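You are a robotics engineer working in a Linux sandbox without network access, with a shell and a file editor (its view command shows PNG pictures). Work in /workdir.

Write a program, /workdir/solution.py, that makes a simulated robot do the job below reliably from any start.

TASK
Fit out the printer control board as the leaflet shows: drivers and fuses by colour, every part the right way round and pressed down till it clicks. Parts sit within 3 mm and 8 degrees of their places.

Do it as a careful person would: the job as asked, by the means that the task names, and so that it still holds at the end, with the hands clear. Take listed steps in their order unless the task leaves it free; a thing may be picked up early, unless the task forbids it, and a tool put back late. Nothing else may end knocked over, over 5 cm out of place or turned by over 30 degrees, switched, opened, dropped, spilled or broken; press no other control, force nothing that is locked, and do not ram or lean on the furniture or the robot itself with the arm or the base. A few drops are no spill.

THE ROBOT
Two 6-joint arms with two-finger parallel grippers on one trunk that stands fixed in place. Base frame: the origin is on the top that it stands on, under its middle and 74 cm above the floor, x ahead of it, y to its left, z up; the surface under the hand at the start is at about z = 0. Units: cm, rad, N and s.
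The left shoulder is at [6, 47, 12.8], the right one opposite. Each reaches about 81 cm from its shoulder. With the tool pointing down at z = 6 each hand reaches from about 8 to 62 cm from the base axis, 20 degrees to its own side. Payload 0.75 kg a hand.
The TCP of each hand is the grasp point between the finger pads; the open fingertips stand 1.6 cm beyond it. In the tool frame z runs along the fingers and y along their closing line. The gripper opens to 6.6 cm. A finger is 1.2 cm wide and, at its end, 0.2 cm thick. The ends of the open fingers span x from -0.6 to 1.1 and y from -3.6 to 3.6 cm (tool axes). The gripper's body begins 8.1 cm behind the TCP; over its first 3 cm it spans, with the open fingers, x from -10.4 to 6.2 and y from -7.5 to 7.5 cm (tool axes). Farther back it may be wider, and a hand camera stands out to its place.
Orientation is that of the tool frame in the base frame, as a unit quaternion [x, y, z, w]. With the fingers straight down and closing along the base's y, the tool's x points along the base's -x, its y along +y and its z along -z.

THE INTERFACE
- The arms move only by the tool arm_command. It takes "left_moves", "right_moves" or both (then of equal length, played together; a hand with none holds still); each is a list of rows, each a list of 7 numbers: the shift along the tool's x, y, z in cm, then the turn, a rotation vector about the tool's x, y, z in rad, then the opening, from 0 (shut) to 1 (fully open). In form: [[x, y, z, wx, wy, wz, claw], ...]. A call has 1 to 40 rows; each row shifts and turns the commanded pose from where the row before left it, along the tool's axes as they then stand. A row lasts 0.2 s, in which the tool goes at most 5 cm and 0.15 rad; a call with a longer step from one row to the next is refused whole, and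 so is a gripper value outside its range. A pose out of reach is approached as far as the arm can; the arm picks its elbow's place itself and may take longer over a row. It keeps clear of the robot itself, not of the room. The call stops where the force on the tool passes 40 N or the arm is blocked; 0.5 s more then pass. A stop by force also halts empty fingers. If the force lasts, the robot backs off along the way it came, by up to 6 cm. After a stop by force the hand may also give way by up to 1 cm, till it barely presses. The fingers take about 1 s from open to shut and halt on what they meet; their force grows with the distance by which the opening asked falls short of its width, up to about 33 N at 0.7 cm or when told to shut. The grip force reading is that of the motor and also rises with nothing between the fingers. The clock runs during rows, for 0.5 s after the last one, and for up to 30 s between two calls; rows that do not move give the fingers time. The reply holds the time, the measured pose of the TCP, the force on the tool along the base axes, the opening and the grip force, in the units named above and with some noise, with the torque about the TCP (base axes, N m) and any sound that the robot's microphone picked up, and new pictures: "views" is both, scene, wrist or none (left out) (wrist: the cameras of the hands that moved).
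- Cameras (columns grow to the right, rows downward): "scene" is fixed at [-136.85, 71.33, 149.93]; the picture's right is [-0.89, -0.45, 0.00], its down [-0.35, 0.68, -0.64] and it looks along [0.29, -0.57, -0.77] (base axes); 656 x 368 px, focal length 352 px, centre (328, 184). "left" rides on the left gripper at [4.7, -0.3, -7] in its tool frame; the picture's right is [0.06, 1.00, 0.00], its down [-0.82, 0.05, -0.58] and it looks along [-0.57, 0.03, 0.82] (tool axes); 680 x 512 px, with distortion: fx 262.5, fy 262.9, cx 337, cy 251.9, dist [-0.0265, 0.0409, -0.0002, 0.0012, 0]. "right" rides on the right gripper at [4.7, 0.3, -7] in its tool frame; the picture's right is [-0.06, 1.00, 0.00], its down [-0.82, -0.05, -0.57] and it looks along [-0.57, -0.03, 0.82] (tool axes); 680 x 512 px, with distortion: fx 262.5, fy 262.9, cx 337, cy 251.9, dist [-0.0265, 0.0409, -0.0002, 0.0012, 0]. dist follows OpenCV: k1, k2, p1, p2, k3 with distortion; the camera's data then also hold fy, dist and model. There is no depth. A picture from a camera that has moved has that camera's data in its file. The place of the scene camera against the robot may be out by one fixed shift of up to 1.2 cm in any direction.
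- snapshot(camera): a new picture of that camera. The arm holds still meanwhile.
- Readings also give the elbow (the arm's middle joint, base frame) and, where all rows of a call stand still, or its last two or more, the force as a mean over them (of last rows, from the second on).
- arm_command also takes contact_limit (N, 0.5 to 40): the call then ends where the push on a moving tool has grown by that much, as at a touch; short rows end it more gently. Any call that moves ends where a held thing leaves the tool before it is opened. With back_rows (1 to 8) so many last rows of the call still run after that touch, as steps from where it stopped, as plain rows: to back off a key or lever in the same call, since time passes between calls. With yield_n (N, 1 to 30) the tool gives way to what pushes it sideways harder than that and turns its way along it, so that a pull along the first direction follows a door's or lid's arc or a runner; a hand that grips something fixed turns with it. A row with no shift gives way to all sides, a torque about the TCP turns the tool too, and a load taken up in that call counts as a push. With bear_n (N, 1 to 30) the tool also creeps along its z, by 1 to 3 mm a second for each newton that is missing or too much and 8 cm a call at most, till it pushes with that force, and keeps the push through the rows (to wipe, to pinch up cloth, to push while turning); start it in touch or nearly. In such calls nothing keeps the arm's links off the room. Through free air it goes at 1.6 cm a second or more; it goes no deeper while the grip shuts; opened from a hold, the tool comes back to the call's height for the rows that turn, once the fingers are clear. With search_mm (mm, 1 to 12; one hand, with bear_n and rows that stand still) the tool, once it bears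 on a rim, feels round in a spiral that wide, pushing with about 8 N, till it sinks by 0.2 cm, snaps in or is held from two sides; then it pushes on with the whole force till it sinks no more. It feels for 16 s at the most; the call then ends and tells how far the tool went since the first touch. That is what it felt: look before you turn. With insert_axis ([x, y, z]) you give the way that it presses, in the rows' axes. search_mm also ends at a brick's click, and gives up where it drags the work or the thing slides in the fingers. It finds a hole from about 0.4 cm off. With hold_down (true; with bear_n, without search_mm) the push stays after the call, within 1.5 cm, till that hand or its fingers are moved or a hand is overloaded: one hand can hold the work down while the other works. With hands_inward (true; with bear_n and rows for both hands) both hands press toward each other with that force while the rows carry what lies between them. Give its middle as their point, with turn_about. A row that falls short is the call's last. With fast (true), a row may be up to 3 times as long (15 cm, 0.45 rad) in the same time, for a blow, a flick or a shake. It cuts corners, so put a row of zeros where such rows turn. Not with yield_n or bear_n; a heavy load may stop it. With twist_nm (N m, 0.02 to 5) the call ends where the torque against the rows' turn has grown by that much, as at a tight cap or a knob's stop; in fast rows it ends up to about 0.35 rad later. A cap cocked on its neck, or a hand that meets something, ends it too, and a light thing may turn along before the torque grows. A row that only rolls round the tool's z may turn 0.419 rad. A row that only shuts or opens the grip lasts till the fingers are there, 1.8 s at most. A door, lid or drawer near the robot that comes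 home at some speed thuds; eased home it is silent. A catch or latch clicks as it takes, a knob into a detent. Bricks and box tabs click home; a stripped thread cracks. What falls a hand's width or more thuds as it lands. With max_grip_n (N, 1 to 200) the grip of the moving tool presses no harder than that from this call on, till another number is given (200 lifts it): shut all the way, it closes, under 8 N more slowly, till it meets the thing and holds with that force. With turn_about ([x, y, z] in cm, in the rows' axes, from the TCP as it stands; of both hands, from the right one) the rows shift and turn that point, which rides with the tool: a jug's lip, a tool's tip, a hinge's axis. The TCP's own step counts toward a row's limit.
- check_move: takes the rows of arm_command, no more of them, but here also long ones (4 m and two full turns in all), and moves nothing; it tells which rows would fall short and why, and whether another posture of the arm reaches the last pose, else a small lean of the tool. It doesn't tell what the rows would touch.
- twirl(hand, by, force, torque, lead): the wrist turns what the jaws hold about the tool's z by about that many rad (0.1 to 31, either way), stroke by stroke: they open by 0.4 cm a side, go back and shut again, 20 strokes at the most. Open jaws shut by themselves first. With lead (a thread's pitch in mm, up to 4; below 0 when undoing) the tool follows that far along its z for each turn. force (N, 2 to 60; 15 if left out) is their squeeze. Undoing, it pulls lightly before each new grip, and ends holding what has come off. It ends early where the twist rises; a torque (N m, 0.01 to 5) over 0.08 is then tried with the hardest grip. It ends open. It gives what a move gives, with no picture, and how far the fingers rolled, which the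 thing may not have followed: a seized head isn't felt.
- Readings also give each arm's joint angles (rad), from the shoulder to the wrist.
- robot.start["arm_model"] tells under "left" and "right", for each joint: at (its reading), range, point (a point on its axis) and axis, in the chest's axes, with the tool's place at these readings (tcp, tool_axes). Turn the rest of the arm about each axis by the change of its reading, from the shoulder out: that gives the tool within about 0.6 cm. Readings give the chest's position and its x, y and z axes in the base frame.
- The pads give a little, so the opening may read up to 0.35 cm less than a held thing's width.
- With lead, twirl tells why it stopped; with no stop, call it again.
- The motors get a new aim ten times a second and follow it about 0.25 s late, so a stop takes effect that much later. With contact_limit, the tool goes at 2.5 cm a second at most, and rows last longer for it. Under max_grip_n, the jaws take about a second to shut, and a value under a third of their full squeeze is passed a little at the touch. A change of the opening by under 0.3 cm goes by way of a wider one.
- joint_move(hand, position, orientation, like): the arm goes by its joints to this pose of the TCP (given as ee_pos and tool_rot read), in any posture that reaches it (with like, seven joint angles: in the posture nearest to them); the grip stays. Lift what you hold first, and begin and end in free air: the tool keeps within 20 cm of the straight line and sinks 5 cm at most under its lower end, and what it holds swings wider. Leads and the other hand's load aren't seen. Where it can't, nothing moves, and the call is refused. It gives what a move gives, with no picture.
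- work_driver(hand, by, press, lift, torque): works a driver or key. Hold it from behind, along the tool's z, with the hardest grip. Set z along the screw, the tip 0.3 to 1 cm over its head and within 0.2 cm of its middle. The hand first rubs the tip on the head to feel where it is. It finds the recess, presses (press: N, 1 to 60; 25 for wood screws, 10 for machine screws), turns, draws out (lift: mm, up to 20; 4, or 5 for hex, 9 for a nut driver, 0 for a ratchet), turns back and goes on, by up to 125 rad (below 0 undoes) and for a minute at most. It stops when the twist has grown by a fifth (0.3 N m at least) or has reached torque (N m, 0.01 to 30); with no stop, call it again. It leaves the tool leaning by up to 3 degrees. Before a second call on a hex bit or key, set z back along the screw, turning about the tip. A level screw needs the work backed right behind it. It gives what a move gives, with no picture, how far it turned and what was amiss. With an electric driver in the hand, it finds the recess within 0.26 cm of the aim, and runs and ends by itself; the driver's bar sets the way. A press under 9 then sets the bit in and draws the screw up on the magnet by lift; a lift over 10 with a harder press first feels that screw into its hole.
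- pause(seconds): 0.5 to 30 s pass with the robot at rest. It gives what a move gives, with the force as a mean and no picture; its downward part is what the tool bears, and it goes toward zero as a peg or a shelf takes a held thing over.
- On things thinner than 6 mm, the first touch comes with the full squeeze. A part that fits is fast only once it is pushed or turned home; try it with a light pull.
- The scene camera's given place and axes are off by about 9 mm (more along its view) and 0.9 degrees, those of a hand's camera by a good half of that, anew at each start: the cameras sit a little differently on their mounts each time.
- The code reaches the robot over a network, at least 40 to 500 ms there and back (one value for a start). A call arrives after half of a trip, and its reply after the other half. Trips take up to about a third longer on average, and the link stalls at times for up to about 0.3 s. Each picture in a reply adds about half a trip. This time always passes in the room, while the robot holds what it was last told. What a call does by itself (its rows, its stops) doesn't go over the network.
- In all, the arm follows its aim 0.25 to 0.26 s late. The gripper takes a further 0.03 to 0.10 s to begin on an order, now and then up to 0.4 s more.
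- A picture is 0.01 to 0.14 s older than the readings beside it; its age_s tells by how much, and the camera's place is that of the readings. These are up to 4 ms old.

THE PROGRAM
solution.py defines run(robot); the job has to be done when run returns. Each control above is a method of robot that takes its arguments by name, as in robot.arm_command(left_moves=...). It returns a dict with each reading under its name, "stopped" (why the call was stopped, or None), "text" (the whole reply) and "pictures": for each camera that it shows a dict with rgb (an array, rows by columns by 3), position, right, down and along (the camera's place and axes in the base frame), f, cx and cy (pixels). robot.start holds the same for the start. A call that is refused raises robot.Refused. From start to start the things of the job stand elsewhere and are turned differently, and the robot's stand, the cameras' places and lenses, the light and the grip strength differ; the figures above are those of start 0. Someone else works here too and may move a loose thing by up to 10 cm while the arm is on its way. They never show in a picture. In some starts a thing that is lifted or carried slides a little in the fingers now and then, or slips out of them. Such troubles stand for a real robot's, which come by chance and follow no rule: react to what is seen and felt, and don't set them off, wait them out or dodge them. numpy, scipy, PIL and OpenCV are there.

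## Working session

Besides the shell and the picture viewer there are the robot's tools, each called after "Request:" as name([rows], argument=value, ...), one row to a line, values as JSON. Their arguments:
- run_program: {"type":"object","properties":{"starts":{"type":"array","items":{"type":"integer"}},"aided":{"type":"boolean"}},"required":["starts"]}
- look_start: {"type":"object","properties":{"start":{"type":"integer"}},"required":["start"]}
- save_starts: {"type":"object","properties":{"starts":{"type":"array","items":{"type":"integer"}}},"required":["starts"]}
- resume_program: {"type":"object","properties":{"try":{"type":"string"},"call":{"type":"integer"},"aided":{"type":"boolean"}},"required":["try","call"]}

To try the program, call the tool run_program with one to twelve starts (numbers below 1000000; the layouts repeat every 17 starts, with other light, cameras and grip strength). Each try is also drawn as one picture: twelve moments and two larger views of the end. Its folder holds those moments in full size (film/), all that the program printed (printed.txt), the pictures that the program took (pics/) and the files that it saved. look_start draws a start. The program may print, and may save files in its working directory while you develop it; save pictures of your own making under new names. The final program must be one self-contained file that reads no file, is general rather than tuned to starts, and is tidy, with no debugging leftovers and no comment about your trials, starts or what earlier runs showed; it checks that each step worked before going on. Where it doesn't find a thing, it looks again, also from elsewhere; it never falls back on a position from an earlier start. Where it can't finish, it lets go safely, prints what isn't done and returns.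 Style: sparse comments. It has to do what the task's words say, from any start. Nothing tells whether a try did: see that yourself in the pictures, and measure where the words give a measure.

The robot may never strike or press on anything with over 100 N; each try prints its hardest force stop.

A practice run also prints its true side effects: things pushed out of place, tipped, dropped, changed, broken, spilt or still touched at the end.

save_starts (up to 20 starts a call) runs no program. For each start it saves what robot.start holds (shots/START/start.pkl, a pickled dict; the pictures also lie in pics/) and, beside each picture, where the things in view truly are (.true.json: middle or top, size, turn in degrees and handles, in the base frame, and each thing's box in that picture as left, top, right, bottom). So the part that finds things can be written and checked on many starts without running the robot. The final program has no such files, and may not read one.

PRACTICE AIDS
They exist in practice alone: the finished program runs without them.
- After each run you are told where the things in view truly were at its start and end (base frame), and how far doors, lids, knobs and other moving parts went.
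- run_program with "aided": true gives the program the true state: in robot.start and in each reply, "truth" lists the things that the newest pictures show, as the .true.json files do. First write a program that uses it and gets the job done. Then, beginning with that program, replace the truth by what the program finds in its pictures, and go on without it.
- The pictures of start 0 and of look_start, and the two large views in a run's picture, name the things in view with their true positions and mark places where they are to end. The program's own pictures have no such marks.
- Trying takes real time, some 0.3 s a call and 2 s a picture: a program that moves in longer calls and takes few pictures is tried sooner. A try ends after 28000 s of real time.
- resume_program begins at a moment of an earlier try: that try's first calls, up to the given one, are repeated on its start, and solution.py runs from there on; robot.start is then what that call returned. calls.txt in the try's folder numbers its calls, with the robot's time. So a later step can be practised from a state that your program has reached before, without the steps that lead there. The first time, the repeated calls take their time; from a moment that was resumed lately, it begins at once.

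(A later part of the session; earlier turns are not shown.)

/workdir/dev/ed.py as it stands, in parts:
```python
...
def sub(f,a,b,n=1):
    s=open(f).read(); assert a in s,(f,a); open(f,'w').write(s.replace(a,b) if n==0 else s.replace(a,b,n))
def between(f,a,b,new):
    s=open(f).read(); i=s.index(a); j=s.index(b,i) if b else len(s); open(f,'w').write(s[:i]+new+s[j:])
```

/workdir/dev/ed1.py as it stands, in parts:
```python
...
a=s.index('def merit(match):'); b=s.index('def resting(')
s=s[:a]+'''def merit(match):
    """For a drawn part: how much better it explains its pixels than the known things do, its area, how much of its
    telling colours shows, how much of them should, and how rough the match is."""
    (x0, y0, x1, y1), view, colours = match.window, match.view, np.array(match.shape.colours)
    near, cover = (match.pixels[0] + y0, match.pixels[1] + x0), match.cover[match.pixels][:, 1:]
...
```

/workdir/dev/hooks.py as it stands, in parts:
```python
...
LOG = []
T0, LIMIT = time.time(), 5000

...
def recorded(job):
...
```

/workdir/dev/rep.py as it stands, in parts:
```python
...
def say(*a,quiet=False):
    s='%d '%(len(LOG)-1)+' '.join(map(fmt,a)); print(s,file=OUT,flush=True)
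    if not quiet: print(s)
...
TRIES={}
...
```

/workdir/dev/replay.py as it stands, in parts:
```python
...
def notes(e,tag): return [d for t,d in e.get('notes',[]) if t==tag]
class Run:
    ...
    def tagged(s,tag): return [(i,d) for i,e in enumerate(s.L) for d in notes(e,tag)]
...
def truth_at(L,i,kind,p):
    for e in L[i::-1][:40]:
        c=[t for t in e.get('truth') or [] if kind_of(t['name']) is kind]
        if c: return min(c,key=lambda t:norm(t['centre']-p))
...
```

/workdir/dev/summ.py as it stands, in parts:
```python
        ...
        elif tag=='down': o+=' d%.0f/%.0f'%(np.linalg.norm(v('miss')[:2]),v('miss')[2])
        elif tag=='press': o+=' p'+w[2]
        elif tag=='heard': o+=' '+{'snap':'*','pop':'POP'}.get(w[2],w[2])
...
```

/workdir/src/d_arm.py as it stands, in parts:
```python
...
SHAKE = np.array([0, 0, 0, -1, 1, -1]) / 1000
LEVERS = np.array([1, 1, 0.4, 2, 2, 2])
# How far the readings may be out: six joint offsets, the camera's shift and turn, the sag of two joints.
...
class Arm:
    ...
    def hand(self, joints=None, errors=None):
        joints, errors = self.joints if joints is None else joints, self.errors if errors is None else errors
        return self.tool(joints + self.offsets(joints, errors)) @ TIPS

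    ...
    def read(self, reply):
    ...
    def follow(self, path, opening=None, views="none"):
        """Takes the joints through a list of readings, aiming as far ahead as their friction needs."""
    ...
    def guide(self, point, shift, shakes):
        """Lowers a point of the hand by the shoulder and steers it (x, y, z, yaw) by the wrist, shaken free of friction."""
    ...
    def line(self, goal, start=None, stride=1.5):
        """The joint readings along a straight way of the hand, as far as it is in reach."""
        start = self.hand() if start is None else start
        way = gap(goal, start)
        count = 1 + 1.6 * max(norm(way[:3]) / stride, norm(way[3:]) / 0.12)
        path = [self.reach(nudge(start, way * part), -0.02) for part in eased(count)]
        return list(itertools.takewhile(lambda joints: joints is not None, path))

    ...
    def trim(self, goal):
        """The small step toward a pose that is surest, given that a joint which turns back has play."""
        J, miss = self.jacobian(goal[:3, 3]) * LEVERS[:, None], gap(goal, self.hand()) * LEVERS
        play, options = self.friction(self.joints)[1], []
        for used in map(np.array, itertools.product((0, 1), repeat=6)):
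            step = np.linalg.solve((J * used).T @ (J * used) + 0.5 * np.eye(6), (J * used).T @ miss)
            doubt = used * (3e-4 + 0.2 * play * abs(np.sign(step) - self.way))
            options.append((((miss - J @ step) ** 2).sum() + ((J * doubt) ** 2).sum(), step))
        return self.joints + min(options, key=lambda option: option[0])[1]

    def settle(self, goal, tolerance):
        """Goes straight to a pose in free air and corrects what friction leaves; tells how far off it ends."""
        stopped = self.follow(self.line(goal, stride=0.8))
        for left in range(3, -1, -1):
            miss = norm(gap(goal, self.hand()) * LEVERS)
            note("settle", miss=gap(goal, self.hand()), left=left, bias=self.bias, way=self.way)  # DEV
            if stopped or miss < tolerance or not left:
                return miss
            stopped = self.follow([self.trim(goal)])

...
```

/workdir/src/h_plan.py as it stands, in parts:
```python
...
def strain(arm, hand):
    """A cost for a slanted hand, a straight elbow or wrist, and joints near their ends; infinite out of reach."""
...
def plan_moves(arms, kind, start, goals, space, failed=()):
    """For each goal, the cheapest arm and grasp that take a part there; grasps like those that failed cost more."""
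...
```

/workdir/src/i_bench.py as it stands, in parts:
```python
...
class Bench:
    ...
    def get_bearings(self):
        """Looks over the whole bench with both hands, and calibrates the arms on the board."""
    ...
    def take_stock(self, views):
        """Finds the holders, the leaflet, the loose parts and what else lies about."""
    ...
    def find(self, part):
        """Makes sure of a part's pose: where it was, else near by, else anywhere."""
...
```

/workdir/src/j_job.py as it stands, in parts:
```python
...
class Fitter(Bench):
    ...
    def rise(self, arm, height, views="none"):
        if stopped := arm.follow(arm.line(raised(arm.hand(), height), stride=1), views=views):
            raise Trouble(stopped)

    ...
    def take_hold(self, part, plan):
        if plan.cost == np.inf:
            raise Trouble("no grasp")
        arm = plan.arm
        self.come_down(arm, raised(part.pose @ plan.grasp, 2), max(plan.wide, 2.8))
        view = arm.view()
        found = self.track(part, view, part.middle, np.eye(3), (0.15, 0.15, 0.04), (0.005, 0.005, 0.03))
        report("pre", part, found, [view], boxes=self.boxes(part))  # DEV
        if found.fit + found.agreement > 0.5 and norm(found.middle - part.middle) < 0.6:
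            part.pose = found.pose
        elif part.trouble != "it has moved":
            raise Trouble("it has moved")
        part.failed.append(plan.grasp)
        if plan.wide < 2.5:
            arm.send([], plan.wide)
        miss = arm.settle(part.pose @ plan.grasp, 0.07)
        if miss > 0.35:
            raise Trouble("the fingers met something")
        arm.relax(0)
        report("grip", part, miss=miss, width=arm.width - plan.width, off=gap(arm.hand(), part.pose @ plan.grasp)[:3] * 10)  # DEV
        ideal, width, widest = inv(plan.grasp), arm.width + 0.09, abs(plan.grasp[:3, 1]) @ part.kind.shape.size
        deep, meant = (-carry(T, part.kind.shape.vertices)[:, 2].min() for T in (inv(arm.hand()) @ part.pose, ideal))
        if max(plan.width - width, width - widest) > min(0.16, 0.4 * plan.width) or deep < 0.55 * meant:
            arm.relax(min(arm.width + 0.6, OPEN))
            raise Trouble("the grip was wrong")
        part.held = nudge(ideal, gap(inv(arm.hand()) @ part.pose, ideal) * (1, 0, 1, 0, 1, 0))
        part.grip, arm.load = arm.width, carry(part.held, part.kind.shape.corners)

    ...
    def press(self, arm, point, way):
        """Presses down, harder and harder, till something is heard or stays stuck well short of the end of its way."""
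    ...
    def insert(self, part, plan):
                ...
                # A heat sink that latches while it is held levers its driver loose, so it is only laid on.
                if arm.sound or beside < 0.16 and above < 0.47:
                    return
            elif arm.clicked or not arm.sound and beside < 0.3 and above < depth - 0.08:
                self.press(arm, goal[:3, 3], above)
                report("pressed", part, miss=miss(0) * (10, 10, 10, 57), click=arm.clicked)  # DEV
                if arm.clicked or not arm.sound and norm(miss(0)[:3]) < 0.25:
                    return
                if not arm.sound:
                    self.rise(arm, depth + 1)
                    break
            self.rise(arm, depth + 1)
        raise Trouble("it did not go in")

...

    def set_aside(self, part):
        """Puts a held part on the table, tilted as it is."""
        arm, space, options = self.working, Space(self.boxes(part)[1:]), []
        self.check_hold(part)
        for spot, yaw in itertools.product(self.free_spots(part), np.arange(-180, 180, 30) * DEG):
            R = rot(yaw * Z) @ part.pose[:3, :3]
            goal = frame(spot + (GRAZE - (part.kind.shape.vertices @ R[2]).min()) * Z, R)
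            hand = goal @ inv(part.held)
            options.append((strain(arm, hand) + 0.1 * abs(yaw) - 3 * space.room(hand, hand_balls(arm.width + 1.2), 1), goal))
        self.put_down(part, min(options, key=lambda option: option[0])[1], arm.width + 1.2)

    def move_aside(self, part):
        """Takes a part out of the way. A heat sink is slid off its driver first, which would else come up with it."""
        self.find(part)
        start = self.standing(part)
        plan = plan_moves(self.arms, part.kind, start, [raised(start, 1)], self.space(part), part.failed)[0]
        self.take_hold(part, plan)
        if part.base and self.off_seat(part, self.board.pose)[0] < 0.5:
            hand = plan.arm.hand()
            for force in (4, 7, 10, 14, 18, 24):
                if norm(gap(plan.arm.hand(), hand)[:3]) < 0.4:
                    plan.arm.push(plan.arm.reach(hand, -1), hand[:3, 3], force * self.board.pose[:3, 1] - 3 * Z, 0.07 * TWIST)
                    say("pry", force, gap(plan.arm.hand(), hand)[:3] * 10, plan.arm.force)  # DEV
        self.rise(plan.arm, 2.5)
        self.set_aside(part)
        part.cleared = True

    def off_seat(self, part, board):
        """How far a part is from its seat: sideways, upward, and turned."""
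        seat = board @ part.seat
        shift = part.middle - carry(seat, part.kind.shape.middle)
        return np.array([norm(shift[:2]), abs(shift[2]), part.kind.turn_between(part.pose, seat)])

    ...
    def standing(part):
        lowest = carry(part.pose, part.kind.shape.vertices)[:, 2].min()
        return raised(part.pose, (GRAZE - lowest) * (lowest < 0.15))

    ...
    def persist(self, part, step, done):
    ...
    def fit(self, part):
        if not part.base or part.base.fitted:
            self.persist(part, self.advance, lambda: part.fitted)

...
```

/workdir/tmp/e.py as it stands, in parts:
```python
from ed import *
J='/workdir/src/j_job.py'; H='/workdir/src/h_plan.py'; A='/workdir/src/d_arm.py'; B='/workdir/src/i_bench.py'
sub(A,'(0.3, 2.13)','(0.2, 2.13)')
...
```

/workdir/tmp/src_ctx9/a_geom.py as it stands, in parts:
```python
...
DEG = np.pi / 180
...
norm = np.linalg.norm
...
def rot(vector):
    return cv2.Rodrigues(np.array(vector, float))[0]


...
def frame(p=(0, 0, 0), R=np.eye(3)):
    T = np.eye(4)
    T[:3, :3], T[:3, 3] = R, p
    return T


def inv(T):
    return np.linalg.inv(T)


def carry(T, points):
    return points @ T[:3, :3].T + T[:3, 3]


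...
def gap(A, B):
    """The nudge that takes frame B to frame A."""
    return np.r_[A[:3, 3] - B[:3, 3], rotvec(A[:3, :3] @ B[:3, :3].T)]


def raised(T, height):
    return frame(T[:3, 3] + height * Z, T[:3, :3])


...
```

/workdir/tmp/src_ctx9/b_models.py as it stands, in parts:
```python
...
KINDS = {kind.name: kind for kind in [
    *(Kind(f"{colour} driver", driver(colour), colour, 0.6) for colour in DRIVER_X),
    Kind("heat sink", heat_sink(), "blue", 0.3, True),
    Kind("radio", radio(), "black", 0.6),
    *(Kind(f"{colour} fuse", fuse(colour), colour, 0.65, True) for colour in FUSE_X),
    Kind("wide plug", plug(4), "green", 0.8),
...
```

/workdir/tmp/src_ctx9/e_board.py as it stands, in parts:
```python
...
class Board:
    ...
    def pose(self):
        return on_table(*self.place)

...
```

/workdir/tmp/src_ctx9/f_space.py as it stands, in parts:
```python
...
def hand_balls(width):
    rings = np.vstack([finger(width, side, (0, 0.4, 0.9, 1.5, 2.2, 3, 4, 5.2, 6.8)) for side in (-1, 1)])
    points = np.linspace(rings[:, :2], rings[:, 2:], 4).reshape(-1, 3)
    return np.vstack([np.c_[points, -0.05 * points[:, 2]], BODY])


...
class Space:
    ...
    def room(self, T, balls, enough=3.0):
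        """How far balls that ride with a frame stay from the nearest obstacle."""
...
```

```bash
cd /workdir; cat > tmp/q2.py <<'E'
import sys; sys.path.insert(0,'/workdir/dev')
from replay import *
import builtins; builtins.say=lambda *a,**k:None
f=lambda v:'['+' '.join('%.1f'%x for x in v)+']'
for d in sorted(glob.glob('/workdir/runs/030*')):
    R=Run(d+'/slim.pkl'); L=R.L; out=open(d+'/out.txt').read()
    for i,n in R.tagged('grip'):
        if 'sink' in n['name'] or 'driver' not in n['name']: continue
        P=[p for t in('plan','stage') for j,p in R.tagged(t) if i-14<j<i and p['name']==n['name']]
        if not P: continue
        g=P[-1]['grasp']; side='left' if 'left_moves' in L[i]['args'] else 'right'; a=R.arms[side]; goal=n['pose']@g
        V=KINDS[n['kind']].shape.vertices
        s='%s %d %s %s r%.0f '%(d[-2:],i,n['name'][:3],side[0],norm((goal[:3,3]-a.shoulder)[:2]))
        q=[]
        for k in(i-1,i): a.read(L[k]); s+=f((a.hand()-goal)[:3,3]*10); q.append(a.joints)
        deep,meant=(-carry(T,V)[:,2].min() for T in(inv(a.hand())@n['pose'],inv(g)))
        t=truth_at(L,i,KINDS[n['kind']],goal[:3,3])
        print(s,'dq',f((q[1]-q[0])*1e3),'deep %.1f/%.1f'%(deep*10,meant*10),'zerr %.1f'%(10*(carry(n['pose'],KINDS[n['kind']].shape.middle)[2]-t['centre'][2])),'w%.2f %.2f'%(a.width,n['width']),'WRONG' if '%d TROUBLE'%(i+1) in out else '')
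E
./py tmp/q2.py; grep -B7 -A3 STOP runs/030_start4[78]/out.txt | cut -c18-220; grep -A25 "^41[0-9] exam blue\|^42[0-9] plan blue" runs/030_start49/out.txt | cut -c1-200 | tail -22
```

```text
44 34 pur l r40 [-0.8 -0.0 -2.9][-1.2 -0.5 -2.8] dq [-0.2 -0.2 -0.2 4.0 0.4 -1.8] deep 6.3/3.5 zerr -0.4 w1.48 -0.06 
44 67 red l r59 [-1.8 1.5 -3.1][-0.9 -0.1 0.2] dq [-0.7 0.5 -11.7 3.4 6.2 -0.5] deep 3.9/4.1 zerr -2.1 w1.42 -0.12 
44 89 yel l r39 [-0.4 -0.1 0.3][-0.7 -0.1 0.2] dq [-0.2 0.3 -0.2 1.6 1.4 0.4] deep 3.3/3.5 zerr 0.2 w1.42 -0.12 
44 121 yel r r55 [-0.2 0.0 2.3][0.1 0.1 2.4] dq [-0.4 0.6 -1.4 0.0 0.4 1.4] deep 1.1/3.5 zerr -0.1 w0.48 -1.06 WRONG
44 133 yel r r55 [0.8 0.9 1.4][0.2 0.6 2.5] dq [-0.2 -0.4 -3.3 2.1 7.4 -0.0] deep 1.0/3.5 zerr -1.3 w1.45 -0.09 WRONG
44 145 yel r r55 [0.8 1.6 1.9][0.4 0.8 2.0] dq [-0.0 -0.8 0.6 -0.7 3.5 -1.5] deep 1.7/3.6 zerr -0.6 w1.94 -0.09 WRONG
44 158 yel l r55 [-0.6 0.9 -1.6][-0.5 0.6 -1.9] dq [-0.3 0.2 0.6 1.1 -2.1 0.4] deep 5.3/3.6 zerr -0.6 w1.98 -0.05 
44 192 pin l r37 [-0.5 -0.3 0.9][-0.6 -1.4 2.3] dq [2.1 -3.4 -1.0 -0.8 -0.7 1.3] deep 1.2/3.5 zerr 0.8 w0.00 -1.54 WRONG
44 231 pin r r57 [-0.5 -0.4 0.1][-0.7 -0.4 0.4] dq [-0.4 0.0 -1.4 2.1 2.5 -0.4] deep 2.9/3.5 zerr -0.4 w1.45 -0.09 
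45 34 pur l r36 [-0.3 0.8 -2.1][-0.3 0.9 -1.7] dq [-0.8 -0.4 -1.0 1.1 2.7 1.8] deep 5.2/3.5 zerr 1.0 w1.46 -0.08 
45 56 red l r50 [1.8 -1.7 2.1][1.4 -1.5 2.1] dq [0.4 -0.6 1.1 -0.3 0.2 0.2] deep 1.4/3.5 zerr 0.2 w1.47 -0.07 WRONG
45 69 red l r51 [-0.8 0.8 -2.1][-0.5 0.9 -2.0] dq [0.1 -0.2 -0.0 -1.5 -0.2 2.8] deep 5.5/3.5 zerr -0.2 w1.48 -0.06 
45 103 yel l r30 [-0.5 0.7 -1.6][-0.9 0.5 -1.6] dq [0.4 -0.2 0.3 2.1 0.1 -1.5] deep 5.2/3.5 zerr 0.6 w1.48 -0.06 
45 136 pin l r40 [-0.2 0.6 -2.3][-0.2 0.6 -2.3] dq [-0.8 0.0 0.0 1.8 0.0 -1.4] deep 5.8/3.5 zerr 0.6 w1.88 0.34 WRONG
45 148 pin l r40 [0.4 -0.2 -2.7][0.5 -1.2 -2.8] dq [1.0 0.3 -0.1 0.1 -3.8 3.5] deep 6.3/3.5 zerr 0.7 w1.89 0.35 WRONG
45 158 pin l r40 [-0.3 0.3 -0.8][-0.6 0.8 -0.9] dq [0.1 -0.0 0.3 -0.6 2.3 -1.4] deep 4.4/3.6 zerr 0.7 w2.02 -0.01 
45 394 yel r r50 [0.2 -0.4 0.5][-1.3 1.8 1.1] dq [4.4 0.5 -3.2 0.4 -1.7 2.2] deep 2.4/3.5 zerr 2.0 w0.96 -0.58 WRONG
45 406 yel r r49 [0.0 -0.2 -1.0][-0.3 -0.6 -0.1] dq [0.1 -0.8 -1.7 0.3 5.1 -0.0] deep 3.7/3.5 zerr 1.5 w1.99 -0.04 
45 429 yel l r54 [0.6 0.7 -3.2][0.5 0.4 -3.2] dq [1.1 0.2 0.0 -1.8 -1.2 0.9] deep 6.8/3.6 zerr 0.6 w2.26 0.23 WRONG
45 440 yel r r50 [0.0 -0.5 0.0][-0.1 -0.3 -0.2] dq [0.2 0.5 -0.1 0.6 -0.6 -1.0] deep 3.7/3.5 zerr 2.0 w1.45 -0.09 
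45 599 pin r r47 [-1.6 -0.8 -1.7][-0.4 -1.7 -1.1] dq [-2.7 0.8 -3.4 -1.3 5.9 0.4] deep 4.6/3.5 zerr 0.5 w1.97 -0.06 
45 726 yel r r45 [0.7 0.1 -0.2][1.0 -0.5 -0.7] dq [-0.0 -0.0 0.8 -1.2 -2.9 2.9] deep 7.4/7.1 zerr 17.6 w1.95 -0.08 
46 86 pur l r35 [-0.3 -0.3 -0.6][-0.8 -0.6 -0.7] dq [2.7 0.0 0.6 -2.0 -0.5 3.4] deep 4.3/3.5 zerr 1.2 w1.45 -0.09 
46 105 red l r56 [0.3 0.2 0.5][0.3 0.2 0.1] dq [0.2 1.1 -0.6 -0.6 0.3 0.1] deep 3.5/3.5 zerr -1.6 w1.46 -0.08 
46 124 yel l r44 [-0.6 0.2 -0.6][-0.5 0.3 -1.0] dq [-0.2 0.7 0.3 -0.1 -1.0 -0.2] deep 4.7/3.5 zerr 1.0 w1.47 -0.07 
46 144 pin l r36 [-0.4 0.2 0.7][-1.7 -0.6 0.9] dq [2.4 -1.1 0.4 3.0 -1.1 1.0] deep 11.1/11.8 zerr -0.5 w1.43 -0.11 
46 163 pin r r57 [-0.5 1.1 -1.3][-0.4 1.2 -1.3] dq [-0.2 0.1 0.0 0.6 -0.3 3.0] deep 13.9/12.2 zerr -0.1 w1.47 -0.07 
46 250 pur l r48 [-0.5 -0.3 -0.4][-1.0 -0.4 -0.9] dq [0.1 0.7 0.4 1.7 -0.2 -1.7] deep 4.4/3.5 zerr -0.3 w1.43 -0.11 
47 40 pur l r30 [-0.3 -0.4 -0.7][-0.7 -0.3 -0.6] dq [0.5 -0.3 -0.2 -0.1 2.2 1.8] deep 4.2/3.5 zerr 0.4 w1.46 -0.08 
47 63 red l r36 [-0.1 0.6 -1.8][-0.8 0.1 -1.6] dq [1.7 -0.7 0.3 1.0 0.0 1.5] deep 5.2/3.5 zerr 0.3 w1.46 -0.08 
47 96 yel l r47 [1.4 -0.4 1.8][1.5 -0.5 2.0] dq [0.1 0.2 -1.0 0.0 0.7 0.1] deep 1.6/3.5 zerr 0.2 w1.43 -0.11 WRONG
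47 109 yel l r47 [-1.6 0.8 -3.0][-1.2 0.5 -3.1] dq [-0.1 0.0 0.4 0.2 -2.9 -0.1] deep 6.8/3.5 zerr -0.6 w1.45 -0.09 
47 142 pin l r43 [-0.3 -0.0 -0.3][-0.5 0.0 -0.3] dq [1.1 0.0 -0.0 -2.0 0.6 2.6] deep 3.8/3.5 zerr 0.3 w1.47 -0.07 
48 34 pur l r29 [0.4 -1.2 -1.9][0.5 -1.6 -1.9] dq [0.1 0.1 -0.0 0.1 -2.0 0.0] deep 5.4/3.5 zerr -0.1 w1.84 0.30 WRONG
48 44 pur l r29 [0.0 0.0 -0.6][0.1 0.2 -0.9] dq [-0.0 0.5 0.5 -1.1 -0.5 2.8] deep 4.4/3.5 zerr 0.0 w1.46 -0.08 
48 66 red l r50 [0.2 0.8 -1.2][0.2 0.8 -1.2] dq [-0.1 -0.0 -0.0 0.3 0.0 -1.1] deep 4.7/3.5 zerr -1.1 w1.50 -0.04 
48 123 yel r r55 [0.0 0.1 0.4][0.1 0.1 0.4] dq [-0.7 0.2 -0.2 1.3 0.2 -1.4] deep 3.2/3.5 zerr -1.3 w1.48 -0.06 
48 149 pin l r40 [0.4 -0.6 0.6][-0.8 -0.5 0.7] dq [2.0 -0.4 0.9 1.6 1.3 -3.5] deep 8.1/8.9 zerr -0.4 w1.94 -0.09 
48 168 pin r r55 [-0.9 1.6 0.3][-1.6 1.4 0.5] dq [0.3 -2.1 3.8 5.7 -1.4 -9.5] deep 11.2/10.6 zerr -0.9 w1.97 -0.06 
48 490 pin r r47 [-0.8 -0.1 0.1][0.0 -0.4 0.1] dq [-1.4 -0.3 -0.5 -1.1 -0.8 -0.4] deep 8.5/8.6 zerr -1.4 w2.00 -0.03 
48 507 pin l r56 [0.2 -0.6 0.4][0.0 -0.5 -0.8] dq [0.5 2.8 -4.1 -11.9 1.1 11.5] deep 8.0/7.1 zerr -0.2 w1.98 -0.05 
49 80 pur l r41 [-0.3 0.3 0.3][0.0 -0.8 1.0] dq [0.2 -0.1 -2.6 2.0 -0.7 -4.6] deep 2.5/3.5 zerr 0.9 w1.45 -0.09 
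49 101 red r r57 [-0.1 -0.4 -1.2][-0.6 -0.7 -1.6] dq [-0.1 0.8 0.0 0.9 2.2 -0.1] deep 5.1/3.5 zerr -0.2 w1.45 -0.09 
49 132 yel l r53 [-0.4 0.1 -0.2][-0.9 -0.1 -0.3] dq [-0.3 0.5 -0.2 3.4 1.0 -1.6] deep 3.9/3.5 zerr -0.9 w1.48 -0.06 
49 156 pin r r59 [0.6 -1.0 -0.2][0.1 -1.1 1.4] dq [0.3 -0.9 -3.7 1.8 5.9 -4.4] deep 2.5/4.1 zerr 1.0 w1.45 -0.09 
50 58 pur l r30 [-0.6 0.3 -1.4][-0.9 0.4 -1.3] dq [0.3 0.0 -0.1 1.4 0.8 -0.3] deep 4.8/3.5 zerr -0.1 w1.47 -0.07 
50 81 red l r42 [0.5 0.3 -2.2][0.7 0.2 -2.2] dq [0.2 0.0 -0.1 -0.6 -0.6 0.2] deep 5.8/3.5 zerr -0.1 w1.87 0.33 WRONG
50 91 red l r42 [0.2 0.2 0.2][-0.0 0.6 -0.0] dq [0.3 -0.2 1.1 -0.8 -0.0 -1.6] deep 3.5/3.5 zerr -0.1 w1.47 -0.07 
50 112 yel l r41 [0.3 0.3 -0.4][0.0 0.5 -0.1] dq [0.1 -0.2 -0.5 -0.7 2.6 -1.2] deep 3.5/3.5 zerr 0.4 w1.45 -0.09 
50 132 pin l r51 [0.1 0.3 -0.3][-0.1 0.3 -0.5] dq [-0.3 -0.1 0.7 1.9 -0.4 -0.5] deep 4.0/3.5 zerr -0.5 w1.48 -0.06 
51 66 pur l r36 [-0.3 -0.2 0.9][-0.4 -0.3 0.7] dq [-0.1 0.6 -0.1 1.1 -0.0 -0.4] deep 2.8/3.5 zerr 0.3 w1.46 -0.08 
51 88 red r r58 [-0.1 -0.4 0.1][-0.3 -0.3 0.1] dq [0.0 -0.2 0.1 1.0 0.2 -0.1] deep 3.8/4.1 zerr -0.5 w1.48 -0.06 
51 111 yel l r44 [0.3 0.1 0.8][-0.5 0.6 0.3] dq [0.2 0.6 0.4 1.4 3.2 2.0] deep 5.7/6.1 zerr -0.1 w1.97 -0.06 
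51 134 pin l r48 [1.0 -0.6 1.4][0.9 -0.9 1.4] dq [-1.0 1.9 -2.0 4.2 2.0 1.7] deep 11.7/13.3 zerr -0.7 w1.45 -0.09 
51 153 pin r r53 [-0.7 1.1 -2.2][0.2 1.1 -2.0] dq [-0.9 0.0 -1.4 -2.1 0.1 3.0] deep 14.1/12.2 zerr 0.7 w1.43 -0.11 
out.txt-313 pressed radio miss [0.8 -0.5 2.6 -0.3] click True
out.txt-316 check radio fit 0.62 a 0.96 d [-0.5 -0.5 -0.5] 1 err [5.6 4.0 0.3] T2 y1
out.txt-316 done radio
out.txt-318 exam brown fuse fit 2.28 a 0.95 d [-0.1 0.4 0.0] 5 lead 0.59 B 2.74 at [8.6 -22.0 0.3] t91 err [6.5 2.9 -0.4] T90 y-180
out.txt-318 rival -1.01 [np.str_('mat'), np.str_('mat')]
out.txt-318 plan brown fuse right 6.40 tip [-1.0 0.0 9.9] dir [0.7 0.0 -0.7] w 1.88 2.98
out.txt-321 pre brown fuse fit 2.20 a 0.96 d [-1.3 0.6 -0.8] 1 err [5.2 3.5 -1.2] T90 y-166
out.txt:324 STOP stopped in row 2 (right hand): the force on the tool passed its limit at 41 N (the reading [-0.8 -0.9 -0.1]
out.txt-326 grip brown fuse miss 0.10 width -0.11 off [-0.2 -0.3 2.2]
out.txt-327 held brown fuse fit 1.98 a 0.95 d [0.0 0.1 -0.6] 0 err [5.7 3.2 -1.1] T90 y-30
out.txt-330 held brown fuse fit 1.67 a 0.72 d [0.0 -0.3 -0.0] 0 err [4.1 5.2 -0.0] T1 y1

out.txt-651 exam brown fuse fit 0.91 a 0.97 d [-1.0 0.6 0.3] 5 lead 1.66 B 3.18 at [19.4 -4.1 2.4] t1 err [-4.5 -0.5 0.3] T0 y-179
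out.txt-651 rival -0.15 [np.str_('mat'), np.str_('mat')]
out.txt-651 done brown fuse
out.txt-653 exam red fuse fit 2.53 a 0.98 d [0.8 0.5 1.2] 2 lead 1.54 B 2.98 at [16.2 -36.3 0.3] t90 err [-0.1 -0.6 -0.4] T90 y143
out.txt-653 rival 0.47 [np.str_('red'), np.str_('red')]
out.txt-653 plan red fuse right 6.44 tip [1.0 0.0 9.9] dir [-0.7 0.0 -0.7] w 1.88 2.98
out.txt-656 pre red fuse fit 2.22 a 0.96 d [-0.1 -0.1 -1.2] 0 err [-0.2 -0.7 -1.7] T90 y-151
out.txt:661 STOP stopped in row 2 (right hand): the force on the tool passed its limit at 40 N (the reading [0.2 -0.6 0.9]
out.txt-662 grip red fuse miss 0.25 width 0.49 off [-0.8 1.4 2.3]
out.txt-663 TROUBLE red fuse the grip was wrong
out.txt-666 exam red fuse fit 2.53 a 0.98 d [-0.5 -0.3 1.2] 0 lead 1.80 B 2.98 at [16.1 -36.3 0.3] t90 err [0.3 -1.0 -0.5] T90 y-158
423 grip blue fuse miss 0.13 width -0.08 off [2.3 0.1 1.9]
424 held blue fuse fit 1.40 a 0.95 d [-0.4 0.2 -0.6] 0 err [-3.1 1.0 -2.4] T90 y-44
427 held blue fuse fit 1.40 a 0.92 d [-0.4 -1.0 0.4] 0 err [-3.5 2.5 0.1] T0 y-0
427 hover blue fuse board [-0.4 1.7 -0.6]
428 poise blue fuse miss [-0.2 2.1 -5.0 -0.1]
429 poise blue fuse miss [-1.9 -0.8 -5.0 0.3]
430 poise blue fuse miss [0.8 -0.7 -2.9 -0.1]
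431 poise blue fuse miss [1.7 0.1 -1.1 -0.2]
432 down blue fuse miss [0.7 0.1 -3.7 -0.1]
433 heard snap
433 press 11 1.52 [0.2 -0.1] [2.6 5.1 7.8] True
433 pressed blue fuse miss [0.9 0.0 -2.2 -0.1] click True
436 check blue fuse fit 1.39 a 0.95 d [-0.2 -0.2 2.3] 8 err [-3.2 2.0 0.8] T0 y179
438 exam blue fuse fit 0.83 a 0.96 d [1.1 -0.1 -1.5] 7 lead 1.48 B 3.09 at [24.7 -8.9 2.5] t0 err [-2.1 1.9 -0.7] T0 y-0
438 rival -1.71 [np.str_('blue'), np.str_('blue')]
438 done blue fuse
440 exam wide plug fit 2.51 a 0.96 d [-0.0 1.9 1.5] 0 lead 5.19 B 2.71 at [36.5 -40.6 1.1] t0 err [-3.8 0.6 -0.7] T0 y-0
440 plan wide plug right 2.33 tip [-0.4 0.0 12.4] dir [-0.1 0.0 -1.0] w 1.30 2.40
443 pre wide plug fit 1.92 a 0.98 d [0.0 -0.1 -0.0] 0 err [-3.8 0.5 -0.7] T0 y-0
449 grip wide plug miss 0.14 width -0.13 off [0.1 -0.9 -2.2]
450 held wide plug fit 1.89 a 0.82 d [0.2 -0.8 -0.7] 1 err [-3.5 -0.2 -1.2] T1 y-0
453 held wide plug fit 1.10 a 0.77 d [-0.1 -0.5 0.2] 0 err [-2.0 1.9 0.7] T1 y-1
```

```bash
cd /workdir; cat > tmp/q3.py <<'E'
import sys; sys.path.insert(0,'/workdir/dev')
from replay import *
f=lambda v:'['+' '.join('%.1f'%x for x in v)+']'
rows=[];k=0
for d in sorted(glob.glob('/workdir/runs/030*')):
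    R=Run(d+'/slim.pkl'); L=R.L
    for e in L:
        if e.get('stopped') and 'force' in e['stopped']: print(e['stopped'])
    for i,n in R.tagged('grip'):
        S=[s for j in range(i-6,i) for s in notes(L[j],'settle')]
        z=[s['miss'][2]*-10 for s in S]; rows.append((z[0],z[-1],len(z),norm(S[0]['miss'][:2])*10,norm(S[-1]['miss'][:2])*10))
        if abs(z[-1])>1.75:
            k+=1
            if k%2: print(d[-2:],i,n['name'][:10],' '.join('%.1f(%.1f,%.0f;w%.1f %.1f)'%(-s['miss'][2]*10,norm(s['miss'][:2])*10,norm(s['miss'][3:])*1e3,*s['way'][1:3]) for s in S))
rows=np.array(rows); print(len(rows),np.percentile(rows,[5,25,50,75,95],axis=0).round(1))
E
./py tmp/q3.py
```

```text
44 34 purple dri 0.0(1.5,6;w1.0 1.0) -1.1(0.9,6;w1.0 0.9) -2.3(1.2,13;w1.0 0.9) -2.9(0.8,8;w1.0 1.0)
44 121 yellow dri -1.5(2.5,7;w1.0 1.0) -4.9(1.7,4;w1.0 1.0) 2.1(0.8,8;w1.0 -1.0) 2.3(0.2,8;w1.0 -1.0)
44 253 heat sink  0.3(1.4,6;w1.0 1.0) -2.0(2.2,7;w1.0 1.0) -2.2(1.2,15;w1.0 0.9) -2.6(0.8,21;w0.9 0.7)
44 542 relay -1.2(1.8,7;w1.0 1.0) -1.7(1.7,6;w1.0 1.0) -2.2(0.4,7;w1.0 1.0) -2.5(0.4,7;w1.0 1.0)
44 592 card 0.5(1.1,6;w1.0 1.0) -1.2(1.4,8;w1.0 1.0) -1.8(0.4,5;w1.0 0.9) -1.9(0.4,6;w1.0 0.8)
45 56 red driver -4.5(2.8,13;w1.0 1.0) -1.3(1.2,11;w1.0 -1.0) 2.3(1.2,7;w1.0 -1.0) 2.1(2.4,3;w1.0 -1.0)
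45 136 pink drive 0.1(0.9,4;w1.0 1.0) -1.7(1.0,3;w1.0 1.0) -2.0(0.4,8;w1.0 1.0) -2.3(0.7,8;w1.0 0.9)
45 182 heat sink  0.3(1.7,9;w1.0 1.0) -1.9(2.1,7;w1.0 1.0) -2.0(1.0,11;w1.0 0.9) -2.0(0.7,12;w0.9 1.0)
45 506 heat sink  -0.1(0.8,5;w1.0 1.0) -2.0(1.0,7;w1.0 1.0) -2.2(0.9,2;w1.0 1.0) -2.9(0.5,10;w1.0 0.8)
45 567 heat sink  -0.5(1.9,9;w1.0 1.0) -1.3(1.5,11;w1.0 1.0) -1.7(0.6,7;w1.0 1.0) -3.1(1.3,5;w1.0 0.9)
45 661 heat sink  0.2(0.8,7;w1.0 1.0) -1.8(0.8,5;w1.0 1.0) -2.9(0.7,10;w0.9 1.0) -2.0(2.1,11;w1.0 -1.0)
45 876 wide plug 0.9(1.4,6;w1.0 1.0) -1.5(1.5,9;w1.0 0.9) -1.7(1.8,9;w1.0 0.7) -2.2(1.3,8;w0.9 -1.0)
46 422 red fuse 2.6(0.8,10;w1.0 1.0) 2.5(0.9,13;w1.0 1.0) 2.4(1.0,18;w1.0 1.0) 2.4(1.1,19;w1.0 1.0)
stopped in row 2 (right hand): the force on the tool passed its limit at 41 N (the readings are from after the stop); the commanded pose is now the measured one
47 96 yellow dri -0.2(1.3,5;w1.0 1.0) -2.2(1.6,8;w1.0 0.9) -2.3(1.4,12;w1.0 0.9) 1.8(1.4,15;w0.9 -1.0)
47 168 heat sink  1.0(0.6,4;w1.0 1.0) -2.0(1.3,3;w1.0 1.0) -3.3(0.1,4;w1.0 1.0) -2.7(0.3,5;w1.0 -1.0)
47 223 heat sink  1.7(1.5,7;w1.0 1.0) -1.7(0.8,7;w1.0 1.0) -2.0(0.3,6;w1.0 1.0) -2.7(0.7,7;w1.0 1.0)
47 407 blue fuse 3.4(1.0,5;w1.0 1.0) 3.5(1.9,18;w1.0 1.0) 3.5(1.8,23;w1.0 1.0) 3.6(1.8,26;w1.0 1.0)
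stopped in row 2 (right hand): the force on the tool passed its limit at 40 N (the readings are from after the stop); the commanded pose is now the measured one
48 34 purple dri 0.4(1.9,7;w1.0 1.0) -0.6(0.8,6;w0.9 1.0) -1.7(3.2,16;w0.9 1.0) -1.9(1.2,9;w1.0 0.8)
48 544 heat sink  1.4(0.6,6;w1.0 1.0) -0.9(0.8,4;w1.0 1.0) -1.9(0.4,5;w1.0 0.9) -2.2(0.3,7;w0.9 1.0)
50 33 relay 0.2(1.1,1;w1.0 1.0) -1.5(0.6,3;w1.0 1.0) -1.7(0.8,3;w1.0 1.0) -1.9(1.2,8;w1.0 0.9)
50 205 heat sink  -0.7(1.2,5;w1.0 1.0) -1.0(1.2,6;w1.0 1.0) -2.2(0.9,15;w1.0 1.0) -2.6(1.1,15;w0.9 1.0)
50 331 red fuse 2.1(1.3,8;w1.0 -1.0) 2.1(1.4,8;w1.0 -1.0) 2.0(1.4,4;w1.0 -1.0) 2.0(1.5,5;w1.0 -1.0)
50 450 stick 0.7(1.3,3;w1.0 1.0) 0.5(1.2,3;w1.0 1.0) -1.1(1.3,13;w1.0 1.0) -2.0(1.0,13;w1.0 1.0)
51 322 radio 0.3(2.2,4;w1.0 1.0) -1.7(0.6,6;w1.0 0.8) -2.2(0.1,4;w1.0 0.9) 1.8(1.3,19;w-1.0 1.0)
203 [[-1.2 -2.6  1.   0.3  0.2]
 [-0.3 -1.2  1.   0.6  0.4]
 [ 0.2 -0.2  4.   0.9  0.6]
 [ 0.8  0.5  4.   1.4  1. ]
 [ 1.9  1.8  4.   2.2  1.8]]
```

```bash
cd /workdir; cp -r src tmp/src_ctx10; cat > tmp/e1.py <<'E'
from ed import *
J='/workdir/src/j_job.py'; A='/workdir/src/d_arm.py'
sub(A,"LEVERS = np.array([1, 1, 0.4, 2, 2, 2])","LEVERS = np.array([1, 1, 0.8, 2, 2, 2])")
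sub(A,"doubt = used * (3e-4 + 0.2 * play * abs(np.sign(step) - self.way))","doubt = used * play * (0.1 + 0.2 * abs(np.sign(step) - self.way))")
sub(A,"        return self.joints + min(options, key=lambda option: option[0])[1]","        return min(options, key=lambda option: option[0])[1]")
sub(A,"            stopped = self.follow([self.trim(goal)])","""            step = self.trim(goal)
            self.way = self.way * np.where(abs(step) > 2e-4, 1, 0.4)
            stopped = self.follow([self.joints + step])""")
sub(J,"""        miss = arm.settle(part.pose @ plan.grasp, 0.07)
        if miss > 0.35:""","""        miss = arm.settle(part.pose @ plan.grasp, 0.04 + 0.11 * (plan.wide - plan.width))
        if miss > 0.45:""")
sub(J,"""        if not arm.sound:
            self.press(arm, hand[:3, 3], 0.3)
""","""        # A heat sink that is struck home jars its driver loose, so the push on it grows slowly.
        for _ in range(12 if part.base else 0):
            miss = gap(hand, arm.hand())[:3]
            if not arm.sound and norm(miss) < 0.45:
                arm.guide(hand[:3, 3], (*miss[:2] / 2, -0.2, 0), (-4, 3, -2, 0))
                say("ramp", -gap(hand, arm.hand())[:3] * 10, arm.force, quiet=True)  # DEV
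        if not arm.sound and not part.base:
            self.press(arm, hand[:3, 3], 0.3)
""")
between(J,"    def move_aside(self, part):","    def off_seat(",'''    def lever_off(self, part):
        """Tilts a held heat sink till its driver jams in the sockets and lets go of it."""
        arm, space, upright = self.working, self.space(part, part.base), self.working.hand()
        pivot, arm.sound = raised(self.board.pose @ part.base.seat, 0.4), None
        for angle in (14, 20, 26, 32):
            hands = [pivot @ frame(R=rot(sign * angle * DEG * Y)) @ inv(pivot) @ upright for sign in (1, -1)]
            if not arm.sound:
                hand = min(hands, key=lambda hand: strain(arm, hand) - 3 * space.room(hand, hand_balls(arm.width), 1)
                           + 5 * norm(gap(hand, arm.hand())[3:]))
                arm.follow(arm.line(raised(hand, 0.1)))
                say("lever", angle, gap(arm.hand(), upright) * (10, 10, 10, 57, 57, 57), arm.force, arm.width, arm.sound)  # DEV

    def move_aside(self, part):
        self.find(part)
        start = self.standing(part)
        plan = plan_moves(self.arms, part.kind, start, [raised(start, 1)], self.space(part), part.failed)[0]
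        self.take_hold(part, plan)
        if part.base and self.off_seat(part, self.board.pose)[0] < 0.5:
            self.lever_off(part)
        self.rise(plan.arm, 2.5)
        self.set_aside(part, start)
        part.cleared = True

''')
sub(J,'''    def set_aside(self, part):
        """Puts a held part on the table, tilted as it is."""''','''    def set_aside(self, part, like=None):
        """Puts a held part on the table, tilted as it is or as in another pose."""''')
sub(J,"R = rot(yaw * Z) @ part.pose[:3, :3]","R = rot(yaw * Z) @ (part.pose if like is None else like)[:3, :3]")
E
./py tmp/e1.py; cat dev/ed.py; grep -n "def off_seat" src/j_job.py; sed -i 's/T0, LIMIT = time.time(), 5000/T0, LIMIT = time.time(), 3300/' dev/hooks.py
sed -i "s/        elif tag=='press': /        elif tag=='ramp': o+=' r'\n        elif tag=='lever': o+=' L'+w[2]\n        elif tag=='press': /" dev/summ.py
cat > tmp/x3.py <<'E'
LIMIT=1300
def give_up(part):
    TRIES[part]=TRIES.get(part,0)+1
    return TRIES[part]>9 or part.searches>0
def job(robot):
    F=Fitter(robot); F.take_stock(F.get_bearings())
    k=int(abs(robot.start['left_ee_pos'][0])*100)%3
    for d,s in list(zip(F.parts[:4],F.parts[4:8]))[k:k+2]:
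        F.fit(d); F.fit(s)
        if not s.fitted: continue
        if sum(a.latches for a in F.arms)==sum(p.fitted for p in F.parts):
            say('FORCED')
        F.board.features.pop(d,None)
        for p in(d,s): p.fitted,p.clicked,p.cleared,p.pressed=False,False,False,True
        F.persist(s,F.move_aside,lambda:s.cleared)
        F.fit(d); F.fit(s)
        say('LATCHES',sum(a.latches for a in F.arms),sum(p.fitted for p in F.parts))
        if not s.fitted: break
run=recorded(job)
E
./py dev/build.py dev/hooks.py dev/rep.py tmp/x3.py; sed -n '/def room/,/^def /p' src/f_space.py | head -30
```

```text
import re
def sub(f,a,b,n=1):
    s=open(f).read(); assert a in s,(f,a); open(f,'w').write(s.replace(a,b) if n==0 else s.replace(a,b,n))
def between(f,a,b,new):
    s=open(f).read(); i=s.index(a); j=s.index(b,i) if b else len(s); open(f,'w').write(s[:i]+new+s[j:])
282:    def off_seat(self, part, board):
    def room(self, T, balls, enough=3.0):
        """How far balls that ride with a frame stay from the nearest obstacle."""
        points = carry(T, balls[:, :3])
        extent = (abs(self.axes) @ self.halves[..., None])[..., 0] + enough
        near = (abs(points - self.middles[:, None]) < extent[:, None] + balls[:, 3:]).all(2)
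        boxes, used = near.any(1), near.any(0)
        return (self.distances(points[used], boxes) - balls[used, 3]).min(initial=enough)


def lifted(arm, joints, height, righting):
```

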